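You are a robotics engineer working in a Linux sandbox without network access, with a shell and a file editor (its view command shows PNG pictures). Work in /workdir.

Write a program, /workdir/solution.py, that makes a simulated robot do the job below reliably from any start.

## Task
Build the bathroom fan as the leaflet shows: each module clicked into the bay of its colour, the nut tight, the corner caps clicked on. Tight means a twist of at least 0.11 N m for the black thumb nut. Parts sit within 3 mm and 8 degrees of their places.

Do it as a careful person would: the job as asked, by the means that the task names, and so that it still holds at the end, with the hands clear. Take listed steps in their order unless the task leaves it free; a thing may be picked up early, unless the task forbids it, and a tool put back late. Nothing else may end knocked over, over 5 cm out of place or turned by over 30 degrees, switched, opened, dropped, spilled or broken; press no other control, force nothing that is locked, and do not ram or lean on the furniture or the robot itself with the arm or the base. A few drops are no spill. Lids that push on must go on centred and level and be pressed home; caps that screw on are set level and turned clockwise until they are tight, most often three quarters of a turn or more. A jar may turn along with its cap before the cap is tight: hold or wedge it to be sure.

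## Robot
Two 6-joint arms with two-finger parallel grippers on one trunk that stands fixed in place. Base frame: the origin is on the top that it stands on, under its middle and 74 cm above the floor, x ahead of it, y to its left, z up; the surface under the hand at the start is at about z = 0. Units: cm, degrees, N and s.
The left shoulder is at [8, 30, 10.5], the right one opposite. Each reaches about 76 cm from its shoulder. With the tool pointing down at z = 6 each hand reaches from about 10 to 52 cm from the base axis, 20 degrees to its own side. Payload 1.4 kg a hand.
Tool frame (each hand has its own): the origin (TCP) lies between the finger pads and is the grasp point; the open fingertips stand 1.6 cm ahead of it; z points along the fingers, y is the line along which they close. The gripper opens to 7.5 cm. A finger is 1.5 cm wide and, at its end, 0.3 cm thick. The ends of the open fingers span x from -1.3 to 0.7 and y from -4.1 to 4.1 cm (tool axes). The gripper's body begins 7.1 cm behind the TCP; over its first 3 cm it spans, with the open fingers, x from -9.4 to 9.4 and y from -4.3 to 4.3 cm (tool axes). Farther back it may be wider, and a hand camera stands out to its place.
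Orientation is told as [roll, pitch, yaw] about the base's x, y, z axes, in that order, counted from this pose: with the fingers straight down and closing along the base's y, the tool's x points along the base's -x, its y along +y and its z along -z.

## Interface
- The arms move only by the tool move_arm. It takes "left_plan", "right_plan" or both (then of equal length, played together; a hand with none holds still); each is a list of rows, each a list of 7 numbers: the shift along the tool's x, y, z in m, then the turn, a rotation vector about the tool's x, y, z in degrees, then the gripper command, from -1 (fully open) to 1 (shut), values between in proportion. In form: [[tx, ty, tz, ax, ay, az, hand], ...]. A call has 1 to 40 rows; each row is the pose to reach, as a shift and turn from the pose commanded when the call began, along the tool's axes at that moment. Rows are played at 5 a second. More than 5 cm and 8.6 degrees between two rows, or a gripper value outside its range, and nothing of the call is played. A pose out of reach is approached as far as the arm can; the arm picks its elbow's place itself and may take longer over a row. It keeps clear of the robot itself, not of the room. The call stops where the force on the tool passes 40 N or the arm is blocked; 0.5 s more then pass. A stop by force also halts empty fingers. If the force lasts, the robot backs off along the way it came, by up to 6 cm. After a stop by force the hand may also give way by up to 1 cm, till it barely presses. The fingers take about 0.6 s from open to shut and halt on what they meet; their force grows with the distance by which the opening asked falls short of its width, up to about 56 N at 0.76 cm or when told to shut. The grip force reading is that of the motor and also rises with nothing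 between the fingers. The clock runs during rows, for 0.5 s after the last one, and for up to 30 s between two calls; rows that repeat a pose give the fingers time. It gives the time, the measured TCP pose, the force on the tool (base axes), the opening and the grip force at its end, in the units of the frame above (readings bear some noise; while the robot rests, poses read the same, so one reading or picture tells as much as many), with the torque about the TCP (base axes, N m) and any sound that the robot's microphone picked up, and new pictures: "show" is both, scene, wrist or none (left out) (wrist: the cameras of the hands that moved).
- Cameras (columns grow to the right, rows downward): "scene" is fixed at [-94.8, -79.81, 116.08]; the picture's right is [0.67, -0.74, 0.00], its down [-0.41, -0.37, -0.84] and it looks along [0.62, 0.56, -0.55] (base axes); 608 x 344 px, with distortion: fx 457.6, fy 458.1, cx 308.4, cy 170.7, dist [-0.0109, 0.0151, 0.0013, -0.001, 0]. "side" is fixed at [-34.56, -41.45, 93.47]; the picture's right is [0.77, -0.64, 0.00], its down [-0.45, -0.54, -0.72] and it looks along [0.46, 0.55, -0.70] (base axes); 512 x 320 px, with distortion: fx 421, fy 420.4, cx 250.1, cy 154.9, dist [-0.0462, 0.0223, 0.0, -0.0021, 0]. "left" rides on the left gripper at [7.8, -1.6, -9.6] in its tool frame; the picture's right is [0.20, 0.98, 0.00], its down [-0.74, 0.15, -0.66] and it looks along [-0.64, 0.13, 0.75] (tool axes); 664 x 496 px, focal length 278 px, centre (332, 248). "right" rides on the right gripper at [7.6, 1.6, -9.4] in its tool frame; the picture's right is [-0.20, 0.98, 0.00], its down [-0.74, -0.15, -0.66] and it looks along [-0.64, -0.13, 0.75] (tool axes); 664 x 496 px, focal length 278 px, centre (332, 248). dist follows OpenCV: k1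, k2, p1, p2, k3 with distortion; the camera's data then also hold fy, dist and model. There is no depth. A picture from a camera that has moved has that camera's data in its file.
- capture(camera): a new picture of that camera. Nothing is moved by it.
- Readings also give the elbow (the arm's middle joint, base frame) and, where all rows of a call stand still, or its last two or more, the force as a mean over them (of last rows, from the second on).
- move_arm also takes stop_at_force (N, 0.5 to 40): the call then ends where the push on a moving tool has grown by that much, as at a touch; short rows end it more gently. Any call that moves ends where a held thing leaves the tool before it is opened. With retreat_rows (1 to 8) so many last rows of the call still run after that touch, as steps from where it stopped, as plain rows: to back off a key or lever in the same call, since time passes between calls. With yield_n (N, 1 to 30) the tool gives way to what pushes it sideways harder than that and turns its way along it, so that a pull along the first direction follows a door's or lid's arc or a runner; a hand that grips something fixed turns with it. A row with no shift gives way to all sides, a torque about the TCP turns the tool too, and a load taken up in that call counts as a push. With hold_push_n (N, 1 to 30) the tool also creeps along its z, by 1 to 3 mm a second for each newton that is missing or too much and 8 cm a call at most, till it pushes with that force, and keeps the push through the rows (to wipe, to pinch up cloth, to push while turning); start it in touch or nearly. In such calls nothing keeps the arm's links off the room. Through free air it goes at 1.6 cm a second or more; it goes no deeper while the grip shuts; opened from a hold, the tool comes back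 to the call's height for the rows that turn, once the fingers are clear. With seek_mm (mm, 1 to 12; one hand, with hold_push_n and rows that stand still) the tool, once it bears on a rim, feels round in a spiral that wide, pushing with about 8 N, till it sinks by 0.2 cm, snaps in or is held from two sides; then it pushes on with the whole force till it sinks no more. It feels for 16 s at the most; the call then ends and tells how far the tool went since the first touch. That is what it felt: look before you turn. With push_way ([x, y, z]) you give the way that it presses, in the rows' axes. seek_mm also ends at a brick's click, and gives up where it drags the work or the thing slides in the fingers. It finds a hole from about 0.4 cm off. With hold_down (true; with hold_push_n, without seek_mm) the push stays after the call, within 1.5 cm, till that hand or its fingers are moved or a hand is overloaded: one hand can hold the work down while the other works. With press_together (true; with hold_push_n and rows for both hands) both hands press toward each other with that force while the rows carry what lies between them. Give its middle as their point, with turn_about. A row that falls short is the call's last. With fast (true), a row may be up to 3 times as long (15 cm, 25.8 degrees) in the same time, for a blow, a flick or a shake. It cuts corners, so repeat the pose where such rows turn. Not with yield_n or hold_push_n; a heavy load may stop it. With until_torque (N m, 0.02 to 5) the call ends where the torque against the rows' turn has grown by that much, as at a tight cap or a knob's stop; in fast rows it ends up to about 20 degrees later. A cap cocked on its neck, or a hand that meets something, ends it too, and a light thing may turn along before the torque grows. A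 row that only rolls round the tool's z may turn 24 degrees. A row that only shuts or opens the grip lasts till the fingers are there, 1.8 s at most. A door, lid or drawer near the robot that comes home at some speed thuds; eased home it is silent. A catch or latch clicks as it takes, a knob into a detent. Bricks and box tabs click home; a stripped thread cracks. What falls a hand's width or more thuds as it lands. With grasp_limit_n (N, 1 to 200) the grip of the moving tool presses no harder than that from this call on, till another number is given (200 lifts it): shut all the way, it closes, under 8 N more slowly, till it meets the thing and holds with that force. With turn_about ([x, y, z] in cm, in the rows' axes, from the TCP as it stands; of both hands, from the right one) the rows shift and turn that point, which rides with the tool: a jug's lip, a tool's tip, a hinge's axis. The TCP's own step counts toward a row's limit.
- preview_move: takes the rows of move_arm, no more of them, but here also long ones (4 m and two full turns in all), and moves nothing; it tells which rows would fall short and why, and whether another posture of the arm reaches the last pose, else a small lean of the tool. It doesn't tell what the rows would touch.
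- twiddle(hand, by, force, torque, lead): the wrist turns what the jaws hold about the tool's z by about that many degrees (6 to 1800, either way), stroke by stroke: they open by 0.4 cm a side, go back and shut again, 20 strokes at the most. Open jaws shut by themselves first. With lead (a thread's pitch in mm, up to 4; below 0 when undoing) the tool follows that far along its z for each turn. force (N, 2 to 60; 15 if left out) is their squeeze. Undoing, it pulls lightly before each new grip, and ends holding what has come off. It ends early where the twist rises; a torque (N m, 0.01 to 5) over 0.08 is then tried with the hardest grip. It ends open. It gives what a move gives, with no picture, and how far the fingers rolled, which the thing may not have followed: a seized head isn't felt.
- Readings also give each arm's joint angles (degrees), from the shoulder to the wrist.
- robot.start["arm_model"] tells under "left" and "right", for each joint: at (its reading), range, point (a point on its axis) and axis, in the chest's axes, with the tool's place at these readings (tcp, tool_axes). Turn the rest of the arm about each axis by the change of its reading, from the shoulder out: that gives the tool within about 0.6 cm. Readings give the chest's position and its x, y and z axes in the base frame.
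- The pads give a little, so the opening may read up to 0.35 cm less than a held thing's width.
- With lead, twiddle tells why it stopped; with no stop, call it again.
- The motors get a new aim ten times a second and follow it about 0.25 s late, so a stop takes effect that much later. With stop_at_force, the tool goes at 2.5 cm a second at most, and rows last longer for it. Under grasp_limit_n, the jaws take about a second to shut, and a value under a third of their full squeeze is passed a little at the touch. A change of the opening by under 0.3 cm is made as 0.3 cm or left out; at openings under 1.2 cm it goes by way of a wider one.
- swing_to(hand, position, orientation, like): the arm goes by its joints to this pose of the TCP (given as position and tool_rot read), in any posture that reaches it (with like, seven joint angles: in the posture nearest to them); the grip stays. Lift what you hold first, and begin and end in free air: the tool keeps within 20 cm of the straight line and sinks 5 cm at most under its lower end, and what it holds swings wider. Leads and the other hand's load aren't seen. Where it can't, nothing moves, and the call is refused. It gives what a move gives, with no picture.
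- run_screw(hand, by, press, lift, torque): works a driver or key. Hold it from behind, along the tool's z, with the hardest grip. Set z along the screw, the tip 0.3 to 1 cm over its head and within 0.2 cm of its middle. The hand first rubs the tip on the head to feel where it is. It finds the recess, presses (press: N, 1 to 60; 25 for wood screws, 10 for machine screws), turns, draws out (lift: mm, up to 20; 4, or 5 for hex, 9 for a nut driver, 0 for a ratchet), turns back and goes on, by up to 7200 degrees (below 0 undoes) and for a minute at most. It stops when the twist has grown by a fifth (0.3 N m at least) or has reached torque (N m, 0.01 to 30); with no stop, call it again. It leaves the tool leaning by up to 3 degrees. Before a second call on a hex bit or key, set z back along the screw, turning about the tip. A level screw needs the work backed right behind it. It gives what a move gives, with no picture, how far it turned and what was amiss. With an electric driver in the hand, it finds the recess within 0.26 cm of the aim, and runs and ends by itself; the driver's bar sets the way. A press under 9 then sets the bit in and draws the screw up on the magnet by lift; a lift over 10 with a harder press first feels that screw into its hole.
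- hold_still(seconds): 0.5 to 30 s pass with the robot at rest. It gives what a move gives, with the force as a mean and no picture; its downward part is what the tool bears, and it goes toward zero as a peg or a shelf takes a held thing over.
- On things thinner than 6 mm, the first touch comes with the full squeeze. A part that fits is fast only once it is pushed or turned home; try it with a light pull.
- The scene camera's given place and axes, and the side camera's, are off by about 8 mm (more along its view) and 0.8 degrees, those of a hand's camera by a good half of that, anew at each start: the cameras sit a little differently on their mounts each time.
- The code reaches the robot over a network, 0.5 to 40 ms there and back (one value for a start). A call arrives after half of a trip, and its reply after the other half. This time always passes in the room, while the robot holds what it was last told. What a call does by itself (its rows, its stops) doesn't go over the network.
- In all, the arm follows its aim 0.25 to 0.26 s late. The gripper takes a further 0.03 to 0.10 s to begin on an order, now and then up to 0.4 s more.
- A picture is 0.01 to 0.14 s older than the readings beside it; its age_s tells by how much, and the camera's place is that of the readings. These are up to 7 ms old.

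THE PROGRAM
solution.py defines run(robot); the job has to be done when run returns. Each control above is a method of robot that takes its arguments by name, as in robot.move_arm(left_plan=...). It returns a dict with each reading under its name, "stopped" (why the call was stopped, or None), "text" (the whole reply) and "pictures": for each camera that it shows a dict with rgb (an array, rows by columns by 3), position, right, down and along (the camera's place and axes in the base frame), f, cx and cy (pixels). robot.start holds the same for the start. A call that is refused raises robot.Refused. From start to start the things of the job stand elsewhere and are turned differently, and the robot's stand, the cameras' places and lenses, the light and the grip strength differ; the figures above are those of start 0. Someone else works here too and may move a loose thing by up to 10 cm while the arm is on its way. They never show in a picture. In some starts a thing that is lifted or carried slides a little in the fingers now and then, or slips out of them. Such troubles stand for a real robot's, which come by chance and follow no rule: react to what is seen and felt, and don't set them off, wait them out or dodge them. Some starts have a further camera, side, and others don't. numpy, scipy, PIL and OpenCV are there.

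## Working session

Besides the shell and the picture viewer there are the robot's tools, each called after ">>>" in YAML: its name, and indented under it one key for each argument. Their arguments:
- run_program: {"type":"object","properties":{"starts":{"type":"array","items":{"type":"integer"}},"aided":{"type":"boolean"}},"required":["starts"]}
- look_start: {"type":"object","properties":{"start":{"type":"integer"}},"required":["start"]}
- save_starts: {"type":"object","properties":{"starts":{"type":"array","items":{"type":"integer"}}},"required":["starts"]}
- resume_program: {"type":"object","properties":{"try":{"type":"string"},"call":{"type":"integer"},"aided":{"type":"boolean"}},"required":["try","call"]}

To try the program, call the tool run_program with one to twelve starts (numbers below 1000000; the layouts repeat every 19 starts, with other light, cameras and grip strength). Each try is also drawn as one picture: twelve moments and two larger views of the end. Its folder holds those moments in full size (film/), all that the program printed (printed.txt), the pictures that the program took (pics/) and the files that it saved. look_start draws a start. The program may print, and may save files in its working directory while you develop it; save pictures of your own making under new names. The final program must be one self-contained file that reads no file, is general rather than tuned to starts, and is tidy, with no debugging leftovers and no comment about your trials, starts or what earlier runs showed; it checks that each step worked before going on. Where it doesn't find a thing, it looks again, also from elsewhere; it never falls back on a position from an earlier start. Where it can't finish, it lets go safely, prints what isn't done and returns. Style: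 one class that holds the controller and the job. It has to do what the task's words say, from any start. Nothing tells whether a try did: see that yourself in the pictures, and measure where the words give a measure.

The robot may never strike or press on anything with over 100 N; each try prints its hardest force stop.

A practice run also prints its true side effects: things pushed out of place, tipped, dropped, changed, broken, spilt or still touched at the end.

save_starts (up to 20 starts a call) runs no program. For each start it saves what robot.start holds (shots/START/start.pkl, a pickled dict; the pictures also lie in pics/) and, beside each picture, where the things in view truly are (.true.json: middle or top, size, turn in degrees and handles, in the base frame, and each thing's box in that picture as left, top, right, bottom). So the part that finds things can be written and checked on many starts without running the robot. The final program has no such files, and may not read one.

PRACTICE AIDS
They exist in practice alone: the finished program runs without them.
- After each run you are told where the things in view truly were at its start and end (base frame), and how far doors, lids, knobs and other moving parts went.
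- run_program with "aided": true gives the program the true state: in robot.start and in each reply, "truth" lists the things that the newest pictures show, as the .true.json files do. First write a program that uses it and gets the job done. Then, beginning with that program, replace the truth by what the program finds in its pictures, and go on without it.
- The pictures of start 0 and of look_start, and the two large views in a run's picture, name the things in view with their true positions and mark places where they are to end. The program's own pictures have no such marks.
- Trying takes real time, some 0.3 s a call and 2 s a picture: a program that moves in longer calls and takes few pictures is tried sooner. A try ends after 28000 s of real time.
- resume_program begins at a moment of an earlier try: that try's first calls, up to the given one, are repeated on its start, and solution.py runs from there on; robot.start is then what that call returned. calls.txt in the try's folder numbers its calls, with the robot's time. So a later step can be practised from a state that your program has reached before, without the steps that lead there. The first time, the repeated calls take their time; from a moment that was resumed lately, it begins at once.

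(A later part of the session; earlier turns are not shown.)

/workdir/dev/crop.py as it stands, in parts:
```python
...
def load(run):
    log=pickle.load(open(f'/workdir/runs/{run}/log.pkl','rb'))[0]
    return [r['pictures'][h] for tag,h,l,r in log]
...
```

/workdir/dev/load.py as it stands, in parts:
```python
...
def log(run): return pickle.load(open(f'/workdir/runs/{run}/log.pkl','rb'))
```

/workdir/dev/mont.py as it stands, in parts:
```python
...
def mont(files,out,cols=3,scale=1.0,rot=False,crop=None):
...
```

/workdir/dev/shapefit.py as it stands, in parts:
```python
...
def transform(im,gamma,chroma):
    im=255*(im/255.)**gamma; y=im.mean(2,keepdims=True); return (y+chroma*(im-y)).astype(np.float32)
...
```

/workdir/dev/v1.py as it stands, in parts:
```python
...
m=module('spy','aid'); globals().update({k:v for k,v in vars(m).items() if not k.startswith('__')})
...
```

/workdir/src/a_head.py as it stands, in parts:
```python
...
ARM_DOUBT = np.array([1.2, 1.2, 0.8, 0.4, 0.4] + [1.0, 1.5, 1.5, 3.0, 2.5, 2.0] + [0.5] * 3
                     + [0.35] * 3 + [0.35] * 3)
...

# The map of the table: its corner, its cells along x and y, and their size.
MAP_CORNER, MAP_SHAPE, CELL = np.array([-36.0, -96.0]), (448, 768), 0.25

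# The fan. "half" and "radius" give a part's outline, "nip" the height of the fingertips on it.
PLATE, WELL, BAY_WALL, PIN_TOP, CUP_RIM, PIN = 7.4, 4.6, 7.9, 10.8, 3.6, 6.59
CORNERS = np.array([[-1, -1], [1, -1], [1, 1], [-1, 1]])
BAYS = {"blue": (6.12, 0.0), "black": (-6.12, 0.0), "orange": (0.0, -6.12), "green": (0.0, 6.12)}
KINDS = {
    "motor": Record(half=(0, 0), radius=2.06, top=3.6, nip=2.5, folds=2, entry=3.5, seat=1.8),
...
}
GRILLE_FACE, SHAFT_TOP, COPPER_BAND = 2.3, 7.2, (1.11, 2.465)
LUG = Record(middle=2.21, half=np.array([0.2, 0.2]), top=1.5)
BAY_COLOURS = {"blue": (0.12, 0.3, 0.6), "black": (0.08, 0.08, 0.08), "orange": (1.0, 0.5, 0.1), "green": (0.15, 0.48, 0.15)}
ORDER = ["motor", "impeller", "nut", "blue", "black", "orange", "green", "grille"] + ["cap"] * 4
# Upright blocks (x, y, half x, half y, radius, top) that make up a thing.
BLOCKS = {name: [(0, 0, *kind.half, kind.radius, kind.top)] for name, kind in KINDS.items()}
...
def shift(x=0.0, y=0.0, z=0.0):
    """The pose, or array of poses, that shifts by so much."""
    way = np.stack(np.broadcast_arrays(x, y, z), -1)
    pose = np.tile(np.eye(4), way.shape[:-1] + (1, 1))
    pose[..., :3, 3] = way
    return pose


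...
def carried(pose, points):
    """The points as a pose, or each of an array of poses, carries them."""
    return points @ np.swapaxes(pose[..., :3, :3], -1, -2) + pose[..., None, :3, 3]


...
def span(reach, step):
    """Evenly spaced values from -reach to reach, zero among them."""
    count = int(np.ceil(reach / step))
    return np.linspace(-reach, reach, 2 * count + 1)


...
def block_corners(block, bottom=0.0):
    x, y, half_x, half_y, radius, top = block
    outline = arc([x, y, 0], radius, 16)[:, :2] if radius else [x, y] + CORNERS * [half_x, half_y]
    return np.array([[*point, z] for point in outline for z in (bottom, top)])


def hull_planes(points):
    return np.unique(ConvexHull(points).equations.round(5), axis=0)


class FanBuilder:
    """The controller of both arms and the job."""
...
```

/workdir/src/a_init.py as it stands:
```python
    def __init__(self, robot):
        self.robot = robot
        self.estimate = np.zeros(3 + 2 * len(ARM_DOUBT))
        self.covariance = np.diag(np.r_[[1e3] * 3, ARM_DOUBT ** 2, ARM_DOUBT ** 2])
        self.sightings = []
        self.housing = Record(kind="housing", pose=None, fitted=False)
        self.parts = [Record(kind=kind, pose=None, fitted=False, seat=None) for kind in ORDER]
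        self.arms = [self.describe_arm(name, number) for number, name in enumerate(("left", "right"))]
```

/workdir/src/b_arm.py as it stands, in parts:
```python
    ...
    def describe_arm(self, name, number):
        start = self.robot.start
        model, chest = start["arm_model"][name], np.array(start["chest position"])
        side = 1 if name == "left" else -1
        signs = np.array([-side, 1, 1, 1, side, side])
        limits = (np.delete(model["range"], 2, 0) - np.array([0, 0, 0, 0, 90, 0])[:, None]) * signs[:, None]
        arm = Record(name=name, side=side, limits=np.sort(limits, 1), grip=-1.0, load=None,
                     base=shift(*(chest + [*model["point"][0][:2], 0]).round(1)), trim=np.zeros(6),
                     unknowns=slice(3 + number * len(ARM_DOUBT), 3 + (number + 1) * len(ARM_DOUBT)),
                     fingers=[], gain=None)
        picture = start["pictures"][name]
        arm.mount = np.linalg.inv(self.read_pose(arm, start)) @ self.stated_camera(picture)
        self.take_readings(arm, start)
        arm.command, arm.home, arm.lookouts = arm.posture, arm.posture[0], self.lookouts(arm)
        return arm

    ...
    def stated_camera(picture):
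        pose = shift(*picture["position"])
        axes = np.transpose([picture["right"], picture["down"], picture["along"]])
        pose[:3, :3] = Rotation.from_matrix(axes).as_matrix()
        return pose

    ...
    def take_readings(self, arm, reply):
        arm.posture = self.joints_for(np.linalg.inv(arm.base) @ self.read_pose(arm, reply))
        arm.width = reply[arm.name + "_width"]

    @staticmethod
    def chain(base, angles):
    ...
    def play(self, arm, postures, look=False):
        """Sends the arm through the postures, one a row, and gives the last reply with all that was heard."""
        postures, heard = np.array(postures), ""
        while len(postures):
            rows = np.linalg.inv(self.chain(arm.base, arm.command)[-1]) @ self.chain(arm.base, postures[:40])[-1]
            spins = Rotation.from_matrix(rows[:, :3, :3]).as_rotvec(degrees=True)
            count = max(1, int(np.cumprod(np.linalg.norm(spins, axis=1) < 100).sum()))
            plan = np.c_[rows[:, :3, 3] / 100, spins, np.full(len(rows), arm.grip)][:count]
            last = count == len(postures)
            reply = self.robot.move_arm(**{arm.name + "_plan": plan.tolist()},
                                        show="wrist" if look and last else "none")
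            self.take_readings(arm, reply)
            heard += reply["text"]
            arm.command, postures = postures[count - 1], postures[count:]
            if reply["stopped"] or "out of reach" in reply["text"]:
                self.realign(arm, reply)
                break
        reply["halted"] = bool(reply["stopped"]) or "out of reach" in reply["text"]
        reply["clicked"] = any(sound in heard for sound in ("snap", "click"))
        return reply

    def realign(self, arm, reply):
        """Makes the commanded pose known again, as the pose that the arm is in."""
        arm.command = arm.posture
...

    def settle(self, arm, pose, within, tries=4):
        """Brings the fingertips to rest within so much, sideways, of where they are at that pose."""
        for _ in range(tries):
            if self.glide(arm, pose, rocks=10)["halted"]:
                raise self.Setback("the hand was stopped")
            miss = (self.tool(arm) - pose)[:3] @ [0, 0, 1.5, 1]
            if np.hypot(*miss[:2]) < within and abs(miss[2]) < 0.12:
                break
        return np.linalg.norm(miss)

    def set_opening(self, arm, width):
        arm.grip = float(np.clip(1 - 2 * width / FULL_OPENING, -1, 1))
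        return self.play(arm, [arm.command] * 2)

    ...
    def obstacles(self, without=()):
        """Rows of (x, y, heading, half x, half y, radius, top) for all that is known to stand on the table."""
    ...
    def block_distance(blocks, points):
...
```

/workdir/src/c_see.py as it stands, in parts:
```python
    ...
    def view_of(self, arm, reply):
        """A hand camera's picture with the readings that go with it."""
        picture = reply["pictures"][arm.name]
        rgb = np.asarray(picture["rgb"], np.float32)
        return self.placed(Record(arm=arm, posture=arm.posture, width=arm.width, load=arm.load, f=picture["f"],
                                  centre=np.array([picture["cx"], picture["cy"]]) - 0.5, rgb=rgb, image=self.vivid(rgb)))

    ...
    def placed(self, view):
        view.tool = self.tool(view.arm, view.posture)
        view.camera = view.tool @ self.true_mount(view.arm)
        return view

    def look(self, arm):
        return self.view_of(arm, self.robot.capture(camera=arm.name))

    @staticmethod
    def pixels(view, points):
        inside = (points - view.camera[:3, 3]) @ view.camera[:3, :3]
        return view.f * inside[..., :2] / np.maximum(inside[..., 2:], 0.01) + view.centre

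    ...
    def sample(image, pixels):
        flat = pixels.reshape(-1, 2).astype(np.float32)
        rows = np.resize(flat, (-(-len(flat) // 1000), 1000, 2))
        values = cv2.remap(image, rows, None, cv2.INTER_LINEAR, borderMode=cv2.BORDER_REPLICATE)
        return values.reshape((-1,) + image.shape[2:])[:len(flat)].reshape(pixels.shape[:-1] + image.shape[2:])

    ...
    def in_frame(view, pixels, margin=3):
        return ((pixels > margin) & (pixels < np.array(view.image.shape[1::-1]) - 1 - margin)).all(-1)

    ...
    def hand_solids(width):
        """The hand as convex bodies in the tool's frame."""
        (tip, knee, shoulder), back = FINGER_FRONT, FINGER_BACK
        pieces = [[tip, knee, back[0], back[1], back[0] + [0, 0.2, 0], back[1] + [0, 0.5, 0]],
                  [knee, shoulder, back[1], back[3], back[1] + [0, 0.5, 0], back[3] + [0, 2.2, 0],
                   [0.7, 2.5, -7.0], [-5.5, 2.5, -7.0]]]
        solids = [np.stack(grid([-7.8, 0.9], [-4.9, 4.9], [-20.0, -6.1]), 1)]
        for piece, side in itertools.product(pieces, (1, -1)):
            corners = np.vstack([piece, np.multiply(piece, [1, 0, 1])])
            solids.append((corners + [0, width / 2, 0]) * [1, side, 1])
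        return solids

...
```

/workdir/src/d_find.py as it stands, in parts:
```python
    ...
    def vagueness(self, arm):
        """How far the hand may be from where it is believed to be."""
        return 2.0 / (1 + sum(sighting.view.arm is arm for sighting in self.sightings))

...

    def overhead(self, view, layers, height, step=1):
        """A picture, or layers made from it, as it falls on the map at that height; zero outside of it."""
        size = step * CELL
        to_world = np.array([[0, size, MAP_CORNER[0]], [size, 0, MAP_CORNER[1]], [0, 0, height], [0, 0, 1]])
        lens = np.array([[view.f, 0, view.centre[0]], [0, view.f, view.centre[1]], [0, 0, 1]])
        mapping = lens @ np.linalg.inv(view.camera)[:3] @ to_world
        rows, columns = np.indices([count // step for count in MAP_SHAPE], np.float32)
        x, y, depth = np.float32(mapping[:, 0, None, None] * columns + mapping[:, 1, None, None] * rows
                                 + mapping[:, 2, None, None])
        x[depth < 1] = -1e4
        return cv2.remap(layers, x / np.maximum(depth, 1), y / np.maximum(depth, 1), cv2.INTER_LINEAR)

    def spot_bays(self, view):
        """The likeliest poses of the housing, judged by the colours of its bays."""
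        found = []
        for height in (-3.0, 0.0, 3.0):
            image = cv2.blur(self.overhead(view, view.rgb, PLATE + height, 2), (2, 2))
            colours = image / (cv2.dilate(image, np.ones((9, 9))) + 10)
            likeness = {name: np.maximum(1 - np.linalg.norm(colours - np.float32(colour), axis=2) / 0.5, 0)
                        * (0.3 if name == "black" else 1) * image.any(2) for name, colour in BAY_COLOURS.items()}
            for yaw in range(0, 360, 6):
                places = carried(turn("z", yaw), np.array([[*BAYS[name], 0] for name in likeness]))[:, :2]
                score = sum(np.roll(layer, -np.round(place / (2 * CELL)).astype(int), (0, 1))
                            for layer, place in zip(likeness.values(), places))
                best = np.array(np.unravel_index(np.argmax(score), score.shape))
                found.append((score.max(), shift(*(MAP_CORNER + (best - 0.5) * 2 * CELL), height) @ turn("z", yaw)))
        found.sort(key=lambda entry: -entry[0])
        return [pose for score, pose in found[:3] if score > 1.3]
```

View /workdir/viz/m.png

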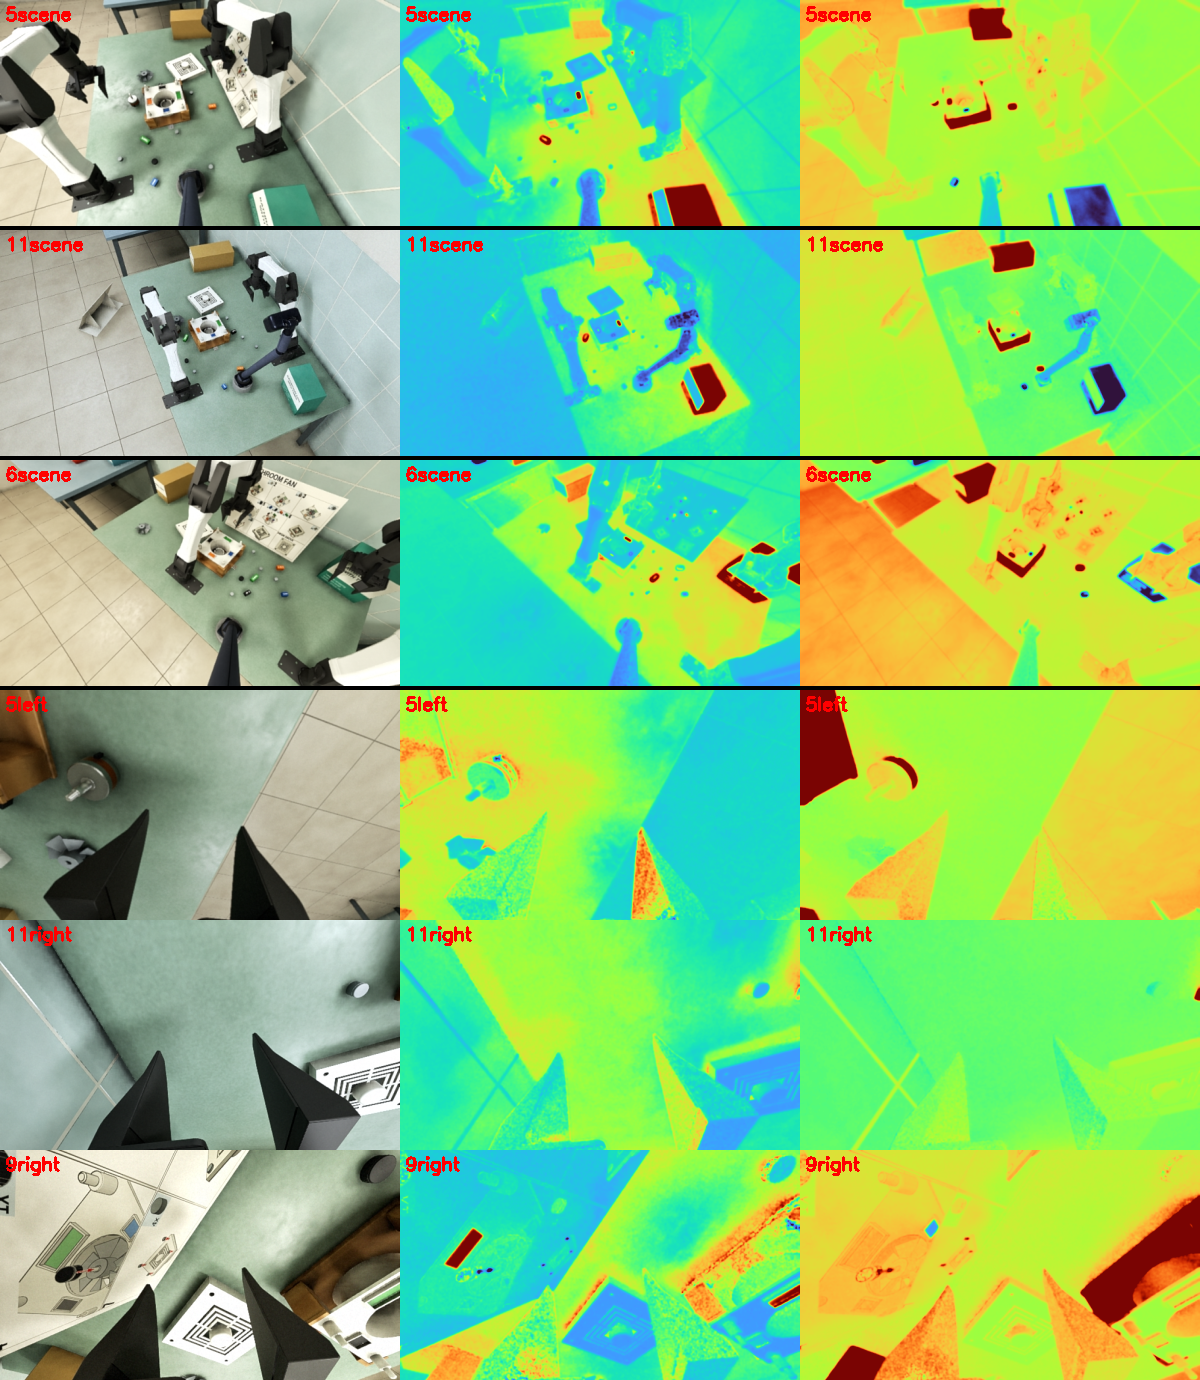

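```bash
cd /workdir && python3 - <<'E'
p='src/a_head.py'; s=open(p).read()
s=s.replace('''# The map of the table: its corner, its cells along x and y, and their size.
MAP_CORNER, MAP_SHAPE, CELL = np.array([-36.0, -96.0]), (448, 768), 0.25
''','''# The map of the table: its corner, its cells along x and y, and their size; the chart has cells of 1 cm.
MAP_CORNER, MAP_SHAPE, CELL = np.array([-36.0, -96.0]), (448, 768), 0.25
CHART = MAP_CORNER + np.moveaxis(np.indices(np.array(MAP_SHAPE) // 4), 0, -1)
LEVELS, TALLEST = (0.0, 3.0, 9.0, 18.0), 28.0
# From the logarithms of red, green and blue to brightness, greenness and warmth.
TINTS = np.array([[1 / 3, 1 / 3, 1 / 3], [-0.5, 1, -0.5], [0.5, 0, -0.5]])
''')
a=s.index('KINDS = {'); b=s.index('GRILLE_FACE,')
s=s[:a]+'''MODULE = dict(radius=0.0, top=1.7, nip=0.75, folds=2, entry=7.9, seat=7.4, swivel=3.0, clicks=True)
ROUND = dict(half=(0, 0), folds=12, swivel=0.0, clicks=False)
KINDS = {
    "motor": Record(**dict(ROUND, radius=2.06, top=3.6, nip=2.5, entry=3.5, seat=1.8, folds=2, swivel=5.0)),
    "impeller": Record(**dict(ROUND, radius=1.61, top=2.4, nip=1.5, entry=9.0, seat=5.5)),
    "nut": Record(**dict(ROUND, radius=1.1, top=1.4, nip=0.4, entry=9.0, seat=8.5)),
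    "blue": Record(half=(0.9, 1.2), **MODULE),
    "black": Record(half=(0.9, 1.45), **MODULE),
    "orange": Record(half=(1.6, 0.9), **MODULE),
    "green": Record(half=(2.1, 0.9), **MODULE),
    "grille": Record(**dict(ROUND, radius=1.95, top=3.8, nip=2.65, entry=9.0, seat=7.6, folds=4, swivel=1.5)),
    "cap": Record(**dict(ROUND, radius=0.8, top=1.4, nip=0.4, entry=10.8, seat=9.8, clicks=True)),
}
NUT_HOME, NUT_PITCH, NUT_TORQUE = 7.9, 0.1, 0.18
'''+s[b:]
s=s.replace('''ORDER = ["motor", "impeller", "nut", "blue", "black", "orange", "green", "grille"] + ["cap"] * 4
''','''STEPS = ([(kind, (0, 0)) for kind in ("motor", "impeller", "nut")] + list(BAYS.items()) + [("grille", (0, 0))]
         + [("cap", place) for place in PIN * CORNERS])
''')
s=s.replace('''def hull_planes(points):''','''def disc(radius):
    """A round kernel of that radius in cells."""
    return np.uint8(np.hypot(*np.meshgrid(*[span(np.ceil(radius), 1)] * 2)) <= radius)


def hull_planes(points):''')
open(p,'w').write(s)

open('src/a_init.py','w').write('''    def __init__(self, robot):
        self.robot = robot
        self.estimate = np.zeros(3 + 2 * len(ARM_DOUBT))
        self.covariance = np.diag(np.r_[[1e3] * 3, ARM_DOUBT ** 2, ARM_DOUBT ** 2])
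        self.sightings, self.surveys, self.mistakes, self.clicks = [], [], [], 0
        self.housing = Record(kind="housing", pose=None, fitted=False, seat=np.eye(4))
        self.parts = [Record(kind=kind, pose=None, fitted=False, seat=shift(*place, KINDS[kind].seat), score=0.0)
                      for kind, place in STEPS]
        self.arms = [self.describe_arm(name, number) for number, name in enumerate(("left", "right"))]
        self.table = np.zeros(CHART.shape[:2], bool)
        self.curiosity = np.max([np.linalg.norm(CHART - arm.base[:2, 3], axis=2) < 62 for arm in self.arms], 0) * 1.0
        self.margins = None
''')

p='src/b_arm.py'; s=open(p).read()
s=s.replace('''fingers=[], gain=None)''','''fingers=[], table_tint=None, known=False)''')
s=s.replace('''        """Sends the arm through the postures, one a row, and gives the last reply with all that was heard."""
        postures, heard = np.array(postures), ""
''','''        """Sends the arm through the postures, one a row, counts the clicks and gives the last reply."""
        postures = np.array(postures)
''')
s=s.replace('''            heard += reply["text"]
''','')
s=s.replace('''        reply["clicked"] = any(sound in heard for sound in ("snap", "click"))
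''','')
s=s.replace('''        arm.width = reply[arm.name + "_width"]
''','''        arm.width = reply[arm.name + "_width"]
        self.clicks += any(word in reply["text"].partition("heard:")[2] for word in ("snap", "click"))
''')
a=s.index("    def settle("); b=s.index("    def set_opening(")
s=s[:a]+s[b:]
s=s.replace("        return reply\n\n\n    def tuck","        return reply\n\n    def tuck")
open(p,'w').write(s)

p='src/c_see.py'; s=open(p).read()
s=s.replace("[-20.0, -6.1]","[-11.0, -6.1]")
s=s.replace('''    def look(self, arm):
        return self.view_of(arm, self.robot.capture(camera=arm.name))

''','''    def fixed_view(self, picture):
        """A picture of a fixed camera, freed of its distortion."""
        centre = np.array([picture["cx"], picture["cy"]]) - 0.5
        lens = np.array([[picture["f"], 0, centre[0]], [0, picture.get("fy", picture["f"]), centre[1]], [0, 0, 1]])
        rgb = cv2.undistort(np.asarray(picture["rgb"], np.float32), lens, np.array(picture.get("dist", [0.0] * 5)))
        return Record(arm=None, camera=self.stated_camera(picture), f=picture["f"], centre=centre, rgb=rgb)

''')
s=s.replace("view.image.shape[1::-1]","view.rgb.shape[1::-1]")
open(p,'w').write(s)
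E
cat > src/d_chart.py <<'E'
    # ------------------------------------------------------------------ charting the table

    def overhead(self, view, layers, height, step=1):
        """A picture, or layers made from it, as it falls on the map at that height; zero outside of it."""
        size = step * CELL
        to_world = np.array([[0, size, MAP_CORNER[0]], [size, 0, MAP_CORNER[1]], [0, 0, height], [0, 0, 1]])
        lens = np.array([[view.f, 0, view.centre[0]], [0, view.f, view.centre[1]], [0, 0, 1]])
        mapping = lens @ np.linalg.inv(view.camera)[:3] @ to_world
        rows, columns = np.indices([count // step for count in MAP_SHAPE], np.float32)
        x, y, depth = np.float32(mapping[:, 0, None, None] * columns + mapping[:, 1, None, None] * rows
                                 + mapping[:, 2, None, None])
        x[depth < 1] = -1e4
        return cv2.remap(layers, x / np.maximum(depth, 1), y / np.maximum(depth, 1), cv2.INTER_LINEAR)

    def on_chart(self, layer, points):
        return self.sample(np.float32(layer), (points[..., :2] - MAP_CORNER)[..., ::-1])

    def past_hand(self, view):
        """Which pixels of a view don't show the hand or its load."""
        clear = np.ones(view.rgb.shape[:2], np.uint8)
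        solids = self.hand_solids(view.width) if view.arm else []
        if view.arm and view.load:
            solids += [carried(view.load.pose, block_corners(block)) for block in BLOCKS[view.load.part.kind]]
        for corners in solids:
            outline = np.clip(self.pixels(view, carried(view.tool, corners)), -1e4, 1e4).astype(np.int32)
            cv2.fillConvexPoly(clear, cv2.convexHull(outline), 0)
        return cv2.erode(clear, disc(5)) > 0

    def find_table(self, view):
        """Notes in a view which pixels show bare table: smooth patches of the tint that known table has."""
        view.tints = cv2.transform(np.log(cv2.GaussianBlur(view.rgb, (0, 0), 1.0) + 6), TINTS)
        view.clear = self.past_hand(view)
        slopes = np.dstack([cv2.Sobel(view.tints, -1, k, 1 - k, scale=1 / 8) for k in (0, 1)])
        smooth = view.clear & (np.linalg.norm(slopes, axis=2) < 0.035)
        rows, columns = np.indices(smooth.shape)
        rays = np.dstack([columns - view.centre[0], rows - view.centre[1], 0 * rows + view.f]) @ view.camera[:3, :3].T
        rays /= np.linalg.norm(rays, axis=2, keepdims=True)
        smooth &= rays[..., 2] < -0.35
        ground = view.camera[:3, 3] - rays * view.camera[2, 3] / np.minimum(rays[..., 2:], -0.35)
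        if view.arm is None:
            known = smooth & (np.linalg.norm(ground - [16, 0, 0], axis=2) < 24)
        else:
            known = smooth & (self.on_chart(self.table, ground) > 0.9)
        tint = np.percentile(view.tints[known], [50, 60, 50], 0).diagonal() if known.sum() > 1000 else None
        if view.arm is not None:
            if known.sum() > 20000 or view.arm.table_tint is None:
                view.arm.table_tint = tint
            tint = view.arm.table_tint
        view.table, view.table_tint = np.zeros(smooth.shape, np.float32), tint
        if tint is not None:
            bright, green, warm = np.moveaxis(view.tints - tint, 2, 0)
            alike = smooth & (bright > -1.3) & (green > -0.2) & (green < 0.17) & (np.abs(warm) < 0.09)
            _, patches = cv2.connectedComponents(cv2.morphologyEx(np.uint8(alike), cv2.MORPH_OPEN, disc(1)), connectivity=4)
            sizes = np.bincount(patches.ravel())
            green_enough = np.bincount(patches.ravel(), (green > -0.045).ravel()) > 0.3 * sizes
            view.table = np.float32((green_enough & (sizes > 80))[patches] & (patches > 0))

    def chart(self, view=None):
        """Adds a view, and works out how far it is from each place to what may stand above each level."""
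        if view is not None:
            self.find_table(view)
            self.surveys.append(Record(**{**vars(view), "rgb": None, "image": None, "tints": None}))
        blocked = np.ones((len(LEVELS),) + CHART.shape[:2], np.uint8)
        for survey in self.surveys:
            blur = self.vagueness(self.placed(survey).arm) if survey.arm else 0.015 * survey.camera[2, 3] + 1
            for k, level in enumerate(LEVELS):
                if level < survey.camera[2, 3] - 4:
                    blocked[k:] &= 1 - cv2.erode(np.uint8(self.overhead(survey, survey.table, level, 4) > 0.7), disc(blur))
        self.table = blocked[0] == 0
        blocked &= self.block_distance(self.obstacles(), np.dstack([CHART, 0 * self.table])) > 1.5
        for arm in self.arms:
            blocked[2:] &= np.linalg.norm(CHART - arm.base[:2, 3], axis=2) > 15
        self.margins = []
        for layer, least in zip(blocked, (0, 1.5, 3.5, 3.5)):
            layer = cv2.morphologyEx(layer, cv2.MORPH_OPEN, disc(least))
            outside, inside = (cv2.distanceTransform(mask, cv2.DIST_L2, 5) for mask in (1 - layer, layer))
            self.margins.append(np.where(layer, 0.5 - inside, outside - 0.5))

    def unexplored_distance(self, points):
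        """How far points are from the unexplored parts, taken as sheer walls and as slopes like the leaflet's."""
        beside = [self.on_chart(margin, points) for margin in self.margins]
        height = points[..., 2]
        sheer = np.min([np.where((aside > 0) & (height > top), np.hypot(aside, height - top), np.maximum(aside, height - top))
                        for aside, top in zip(beside[1:], LEVELS[2:] + (np.inf,))], 0)
        return sheer, np.max([sheer, height - TALLEST, (height + 1.4 * beside[2]) / 1.72], 0)
E
cat > /tmp/a.py <<'E'
import sys; sys.path.insert(0,'/workdir/dev')
from v1 import *
import time
def fresh(s):
    d=pickle.load(open(f'/workdir/shots/{s}/start.pkl','rb'))
    return FanBuilder(Record(start=d)),d
ims=[]
for s in map(int,sys.argv[1:]):
    b,d=fresh(s)
    vs=[b.fixed_view(d['pictures']['scene'])]+[b.view_of(a,d) for a in b.arms]
    for v in vs:
        t=time.time(); b.chart(v); print(s,v.table_tint,time.time()-t)
        im=v.rgb[...,::-1].copy(); im[v.table>0]=im[v.table>0]*0.5+[0,0,127]; im[~v.clear]+=[60,0,0]
        ims.append(cv2.resize(np.clip(im,0,255).astype(np.uint8),(320,210),interpolation=cv2.INTER_AREA))
    mp=np.dstack([255*b.table,255*(b.margins[1]>0),255*(b.margins[3]>0)]).astype(np.uint8)[::-1,::-1]
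    ims.append(cv2.resize(mp,(320,210),interpolation=cv2.INTER_NEAREST))
mont(ims,'/workdir/viz/m.png',4)
E
python3 - <<'E'
p='/workdir/src/d_find.py'; s=open(p).read()
a=s.index("    def overhead("); b=s.index("    def spot_bays(")
s=s[:a]+s[b:]
open(p,'w').write(s)
E
python3 /tmp/a.py 0 5 9 11 6 2
```

```text
0 [4.97 0.16 0.01] 0.0963742733001709
0 [4.7  0.14 0.14] 0.11813807487487793
0 [4.87 0.17 0.01] 0.1301431655883789
5 [4.99 0.17 0.01] 0.06551671028137207
5 [ 5.18  0.13 -0.  ] 0.10257720947265625
5 [ 4.83  0.18 -0.03] 0.10073018074035645
9 [5.18 0.12 0.03] 0.06719112396240234
9 [5.19 0.05 0.11] 0.10100960731506348
9 [5.36 0.08 0.02] 0.10428071022033691
11 [ 5.    0.14 -0.04] 0.046627044677734375
11 [5.33 0.03 0.04] 0.07825064659118652
11 [ 5.16  0.13 -0.04] 0.0879509449005127
6 [5.01 0.17 0.04] 0.05943036079406738
6 [4.91 0.16 0.06] 0.09609532356262207
6 [4.95 0.17 0.03] 0.09888458251953125
2 [ 4.89  0.16 -0.07] 0.06124091148376465
2 [ 4.75  0.17 -0.01] 0.09533810615539551
2 [ 5.11  0.17 -0.03] 0.10834169387817383
```

View /workdir/viz/m.png

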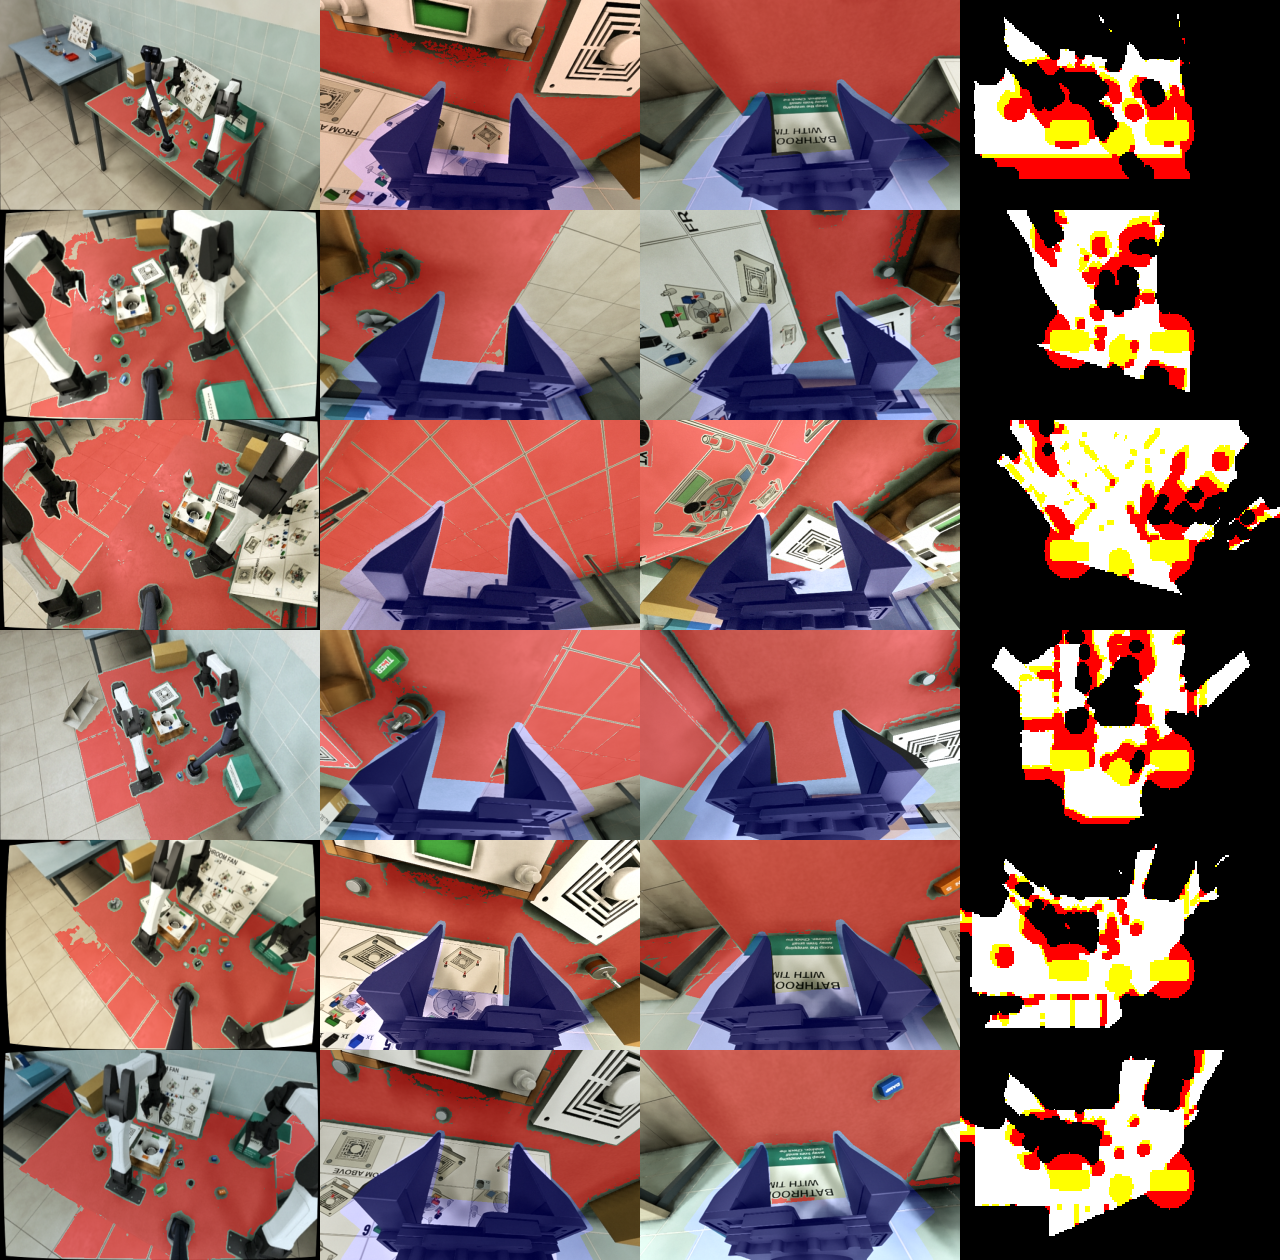

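```bash
cd /workdir && python3 - <<'E'
p='/workdir/src/d_chart.py'; s=open(p).read()
a=s.index("        slopes = np.dstack("); b=s.index("    def chart(")
s=s[:a]+'''        slopes = np.dstack([cv2.Sobel(view.tints, -1, k, 1 - k, scale=1 / 8) * np.float32([1, 2, 3]) for k in (0, 1)])
        rows, columns = np.indices(view.clear.shape)
        rays = np.dstack([columns - view.centre[0], rows - view.centre[1], 0 * rows + view.f]) @ view.camera[:3, :3].T
        rays /= np.linalg.norm(rays, axis=2, keepdims=True)
        ground = view.camera[:3, 3] - rays * view.camera[2, 3] / np.minimum(rays[..., 2:], -0.35)
        smooth = view.clear & (np.linalg.norm(slopes, axis=2) < 0.045) & (rays[..., 2] < -0.35)
        known = self.on_chart(self.table, ground) > 0.9 if view.arm else np.linalg.norm(ground - [16, 0, 0], axis=2) < 24
        known &= smooth & (np.abs(view.tints[..., 1] - 0.2) < 0.1)
        tint = np.median(view.tints[known], 0) if known.sum() > 500 else None
        if view.arm:
            if known.sum() > 15000 or view.arm.table_tint is None:
                view.arm.table_tint = tint
            tint = view.arm.table_tint
        view.table, view.table_tint = np.zeros(smooth.shape, np.float32), tint
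        if tint is not None:
            bright, green, warm = np.moveaxis(view.tints - tint, 2, 0)
            alike = smooth & (bright > -1.3) & (green > -0.12) & (green < 0.2) & (np.abs(warm) < 0.05 + np.maximum(green, 0))
            sure = alike & (view.tints[..., 1] > max(tint[1] - 0.035, 0.125))
            alike &= cv2.blur(np.float32(sure), (int(view.f / 5),) * 2) > 0.1
            _, patches = cv2.connectedComponents(cv2.morphologyEx(np.uint8(alike), cv2.MORPH_OPEN, disc(1)), connectivity=4)
            sizes = np.bincount(patches.ravel())
            green_enough = np.bincount(patches.ravel(), sure.ravel()) > 0.45 * sizes
            view.table = np.float32((green_enough & (sizes > 80))[patches] & (patches > 0))

'''+s[b:]
open(p,'w').write(s)
E
python3 /tmp/a.py 0 5 9 11 6 2
```

```text
0 [4.96 0.15 0.01] 0.09433627128601074
0 [4.66 0.13 0.15] 0.12314057350158691
0 [4.86 0.16 0.01] 0.09572076797485352
5 [4.98 0.17 0.01] 0.0597991943359375
5 [4.88 0.17 0.  ] 0.09595656394958496
5 [ 4.82  0.18 -0.03] 0.1011042594909668
9 [5.12 0.13 0.03] 0.05508136749267578
9 None 0.07275509834289551
9 None 0.0745084285736084
11 [ 5.    0.14 -0.04] 0.053354740142822266
11 [ 5.    0.14 -0.02] 0.07711410522460938
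11 [ 5.15  0.13 -0.04] 0.08320116996765137
6 [5.01 0.17 0.04] 0.06471967697143555
6 [4.88 0.16 0.06] 0.09771180152893066
6 [4.95 0.17 0.03] 0.10397934913635254
2 [ 4.89  0.15 -0.07] 0.059159278869628906
2 [ 4.74  0.17 -0.01] 0.07105398178100586
2 [ 5.1   0.17 -0.03] 0.07947325706481934
```

View /workdir/viz/m.png

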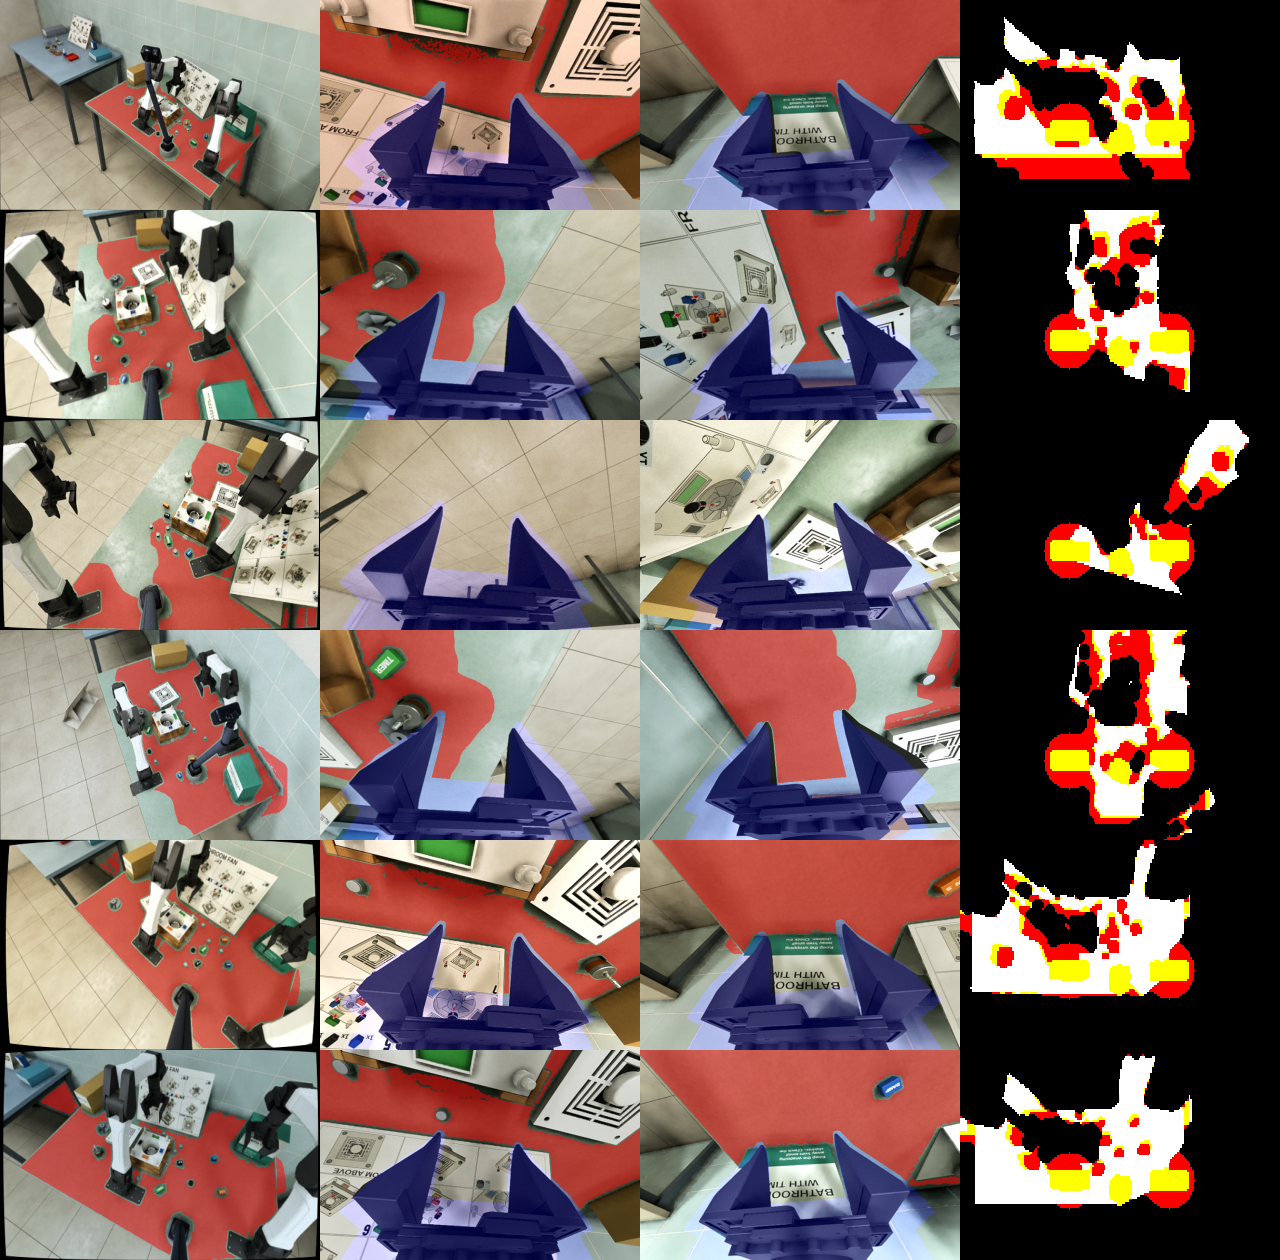

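```bash
cd /workdir && python3 - <<'E'
p='/workdir/src/d_chart.py'; s=open(p).read()
s=s.replace("known &= smooth & (np.abs(view.tints[..., 1] - 0.2) < 0.1)","known &= smooth & (np.abs(view.tints[..., 1] - 0.19) < 0.11)")
a=s.index("            alike = smooth &"); b=s.index("    def chart(")
s=s[:a]+'''            alike = (smooth & (bright > -1.3) & (green + 0.25 * np.maximum(bright, 0) > -0.06) & (green < 0.2)
                     & (view.tints[..., 1] > 0.04) & (np.abs(warm) < 0.04 + np.maximum(green, 0)))
            _, patches = cv2.connectedComponents(cv2.morphologyEx(np.uint8(alike), cv2.MORPH_OPEN, disc(2)), connectivity=4)
            sizes, overlaps = np.bincount(patches.ravel()), np.bincount(patches.ravel(), known.ravel())
            view.table = np.float32((overlaps > np.clip(0.25 * sizes, 60, 2500))[patches] & (patches > 0))

'''+s[b:]
open(p,'w').write(s)
E
python3 /tmp/a.py 0 5 9 11 6 2
```

```text
0 [4.96 0.15 0.01] 0.09859299659729004
0 [4.66 0.13 0.15] 0.1036233901977539
0 [4.85 0.16 0.01] 0.09163665771484375
5 [4.98 0.17 0.01] 0.06011652946472168
5 [ 5.04  0.14 -0.  ] 0.1026608943939209
5 [ 4.83  0.17 -0.03] 0.11056303977966309
9 [5.15 0.12 0.03] 0.06534934043884277
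9 None 0.08584260940551758
9 [5.29 0.1  0.03] 0.10534191131591797
11 [ 5.    0.13 -0.04] 0.06550478935241699
11 [ 5.    0.14 -0.02] 0.10027599334716797
11 [ 5.16  0.13 -0.04] 0.10787844657897949
6 [5.01 0.17 0.04] 0.06438398361206055
6 [4.87 0.16 0.06] 0.09938287734985352
6 [4.95 0.17 0.03] 0.11031389236450195
2 [ 4.89  0.15 -0.07] 0.06614089012145996
2 [ 4.74  0.17 -0.01] 0.10144925117492676
2 [ 5.1   0.17 -0.03] 0.10501241683959961
```

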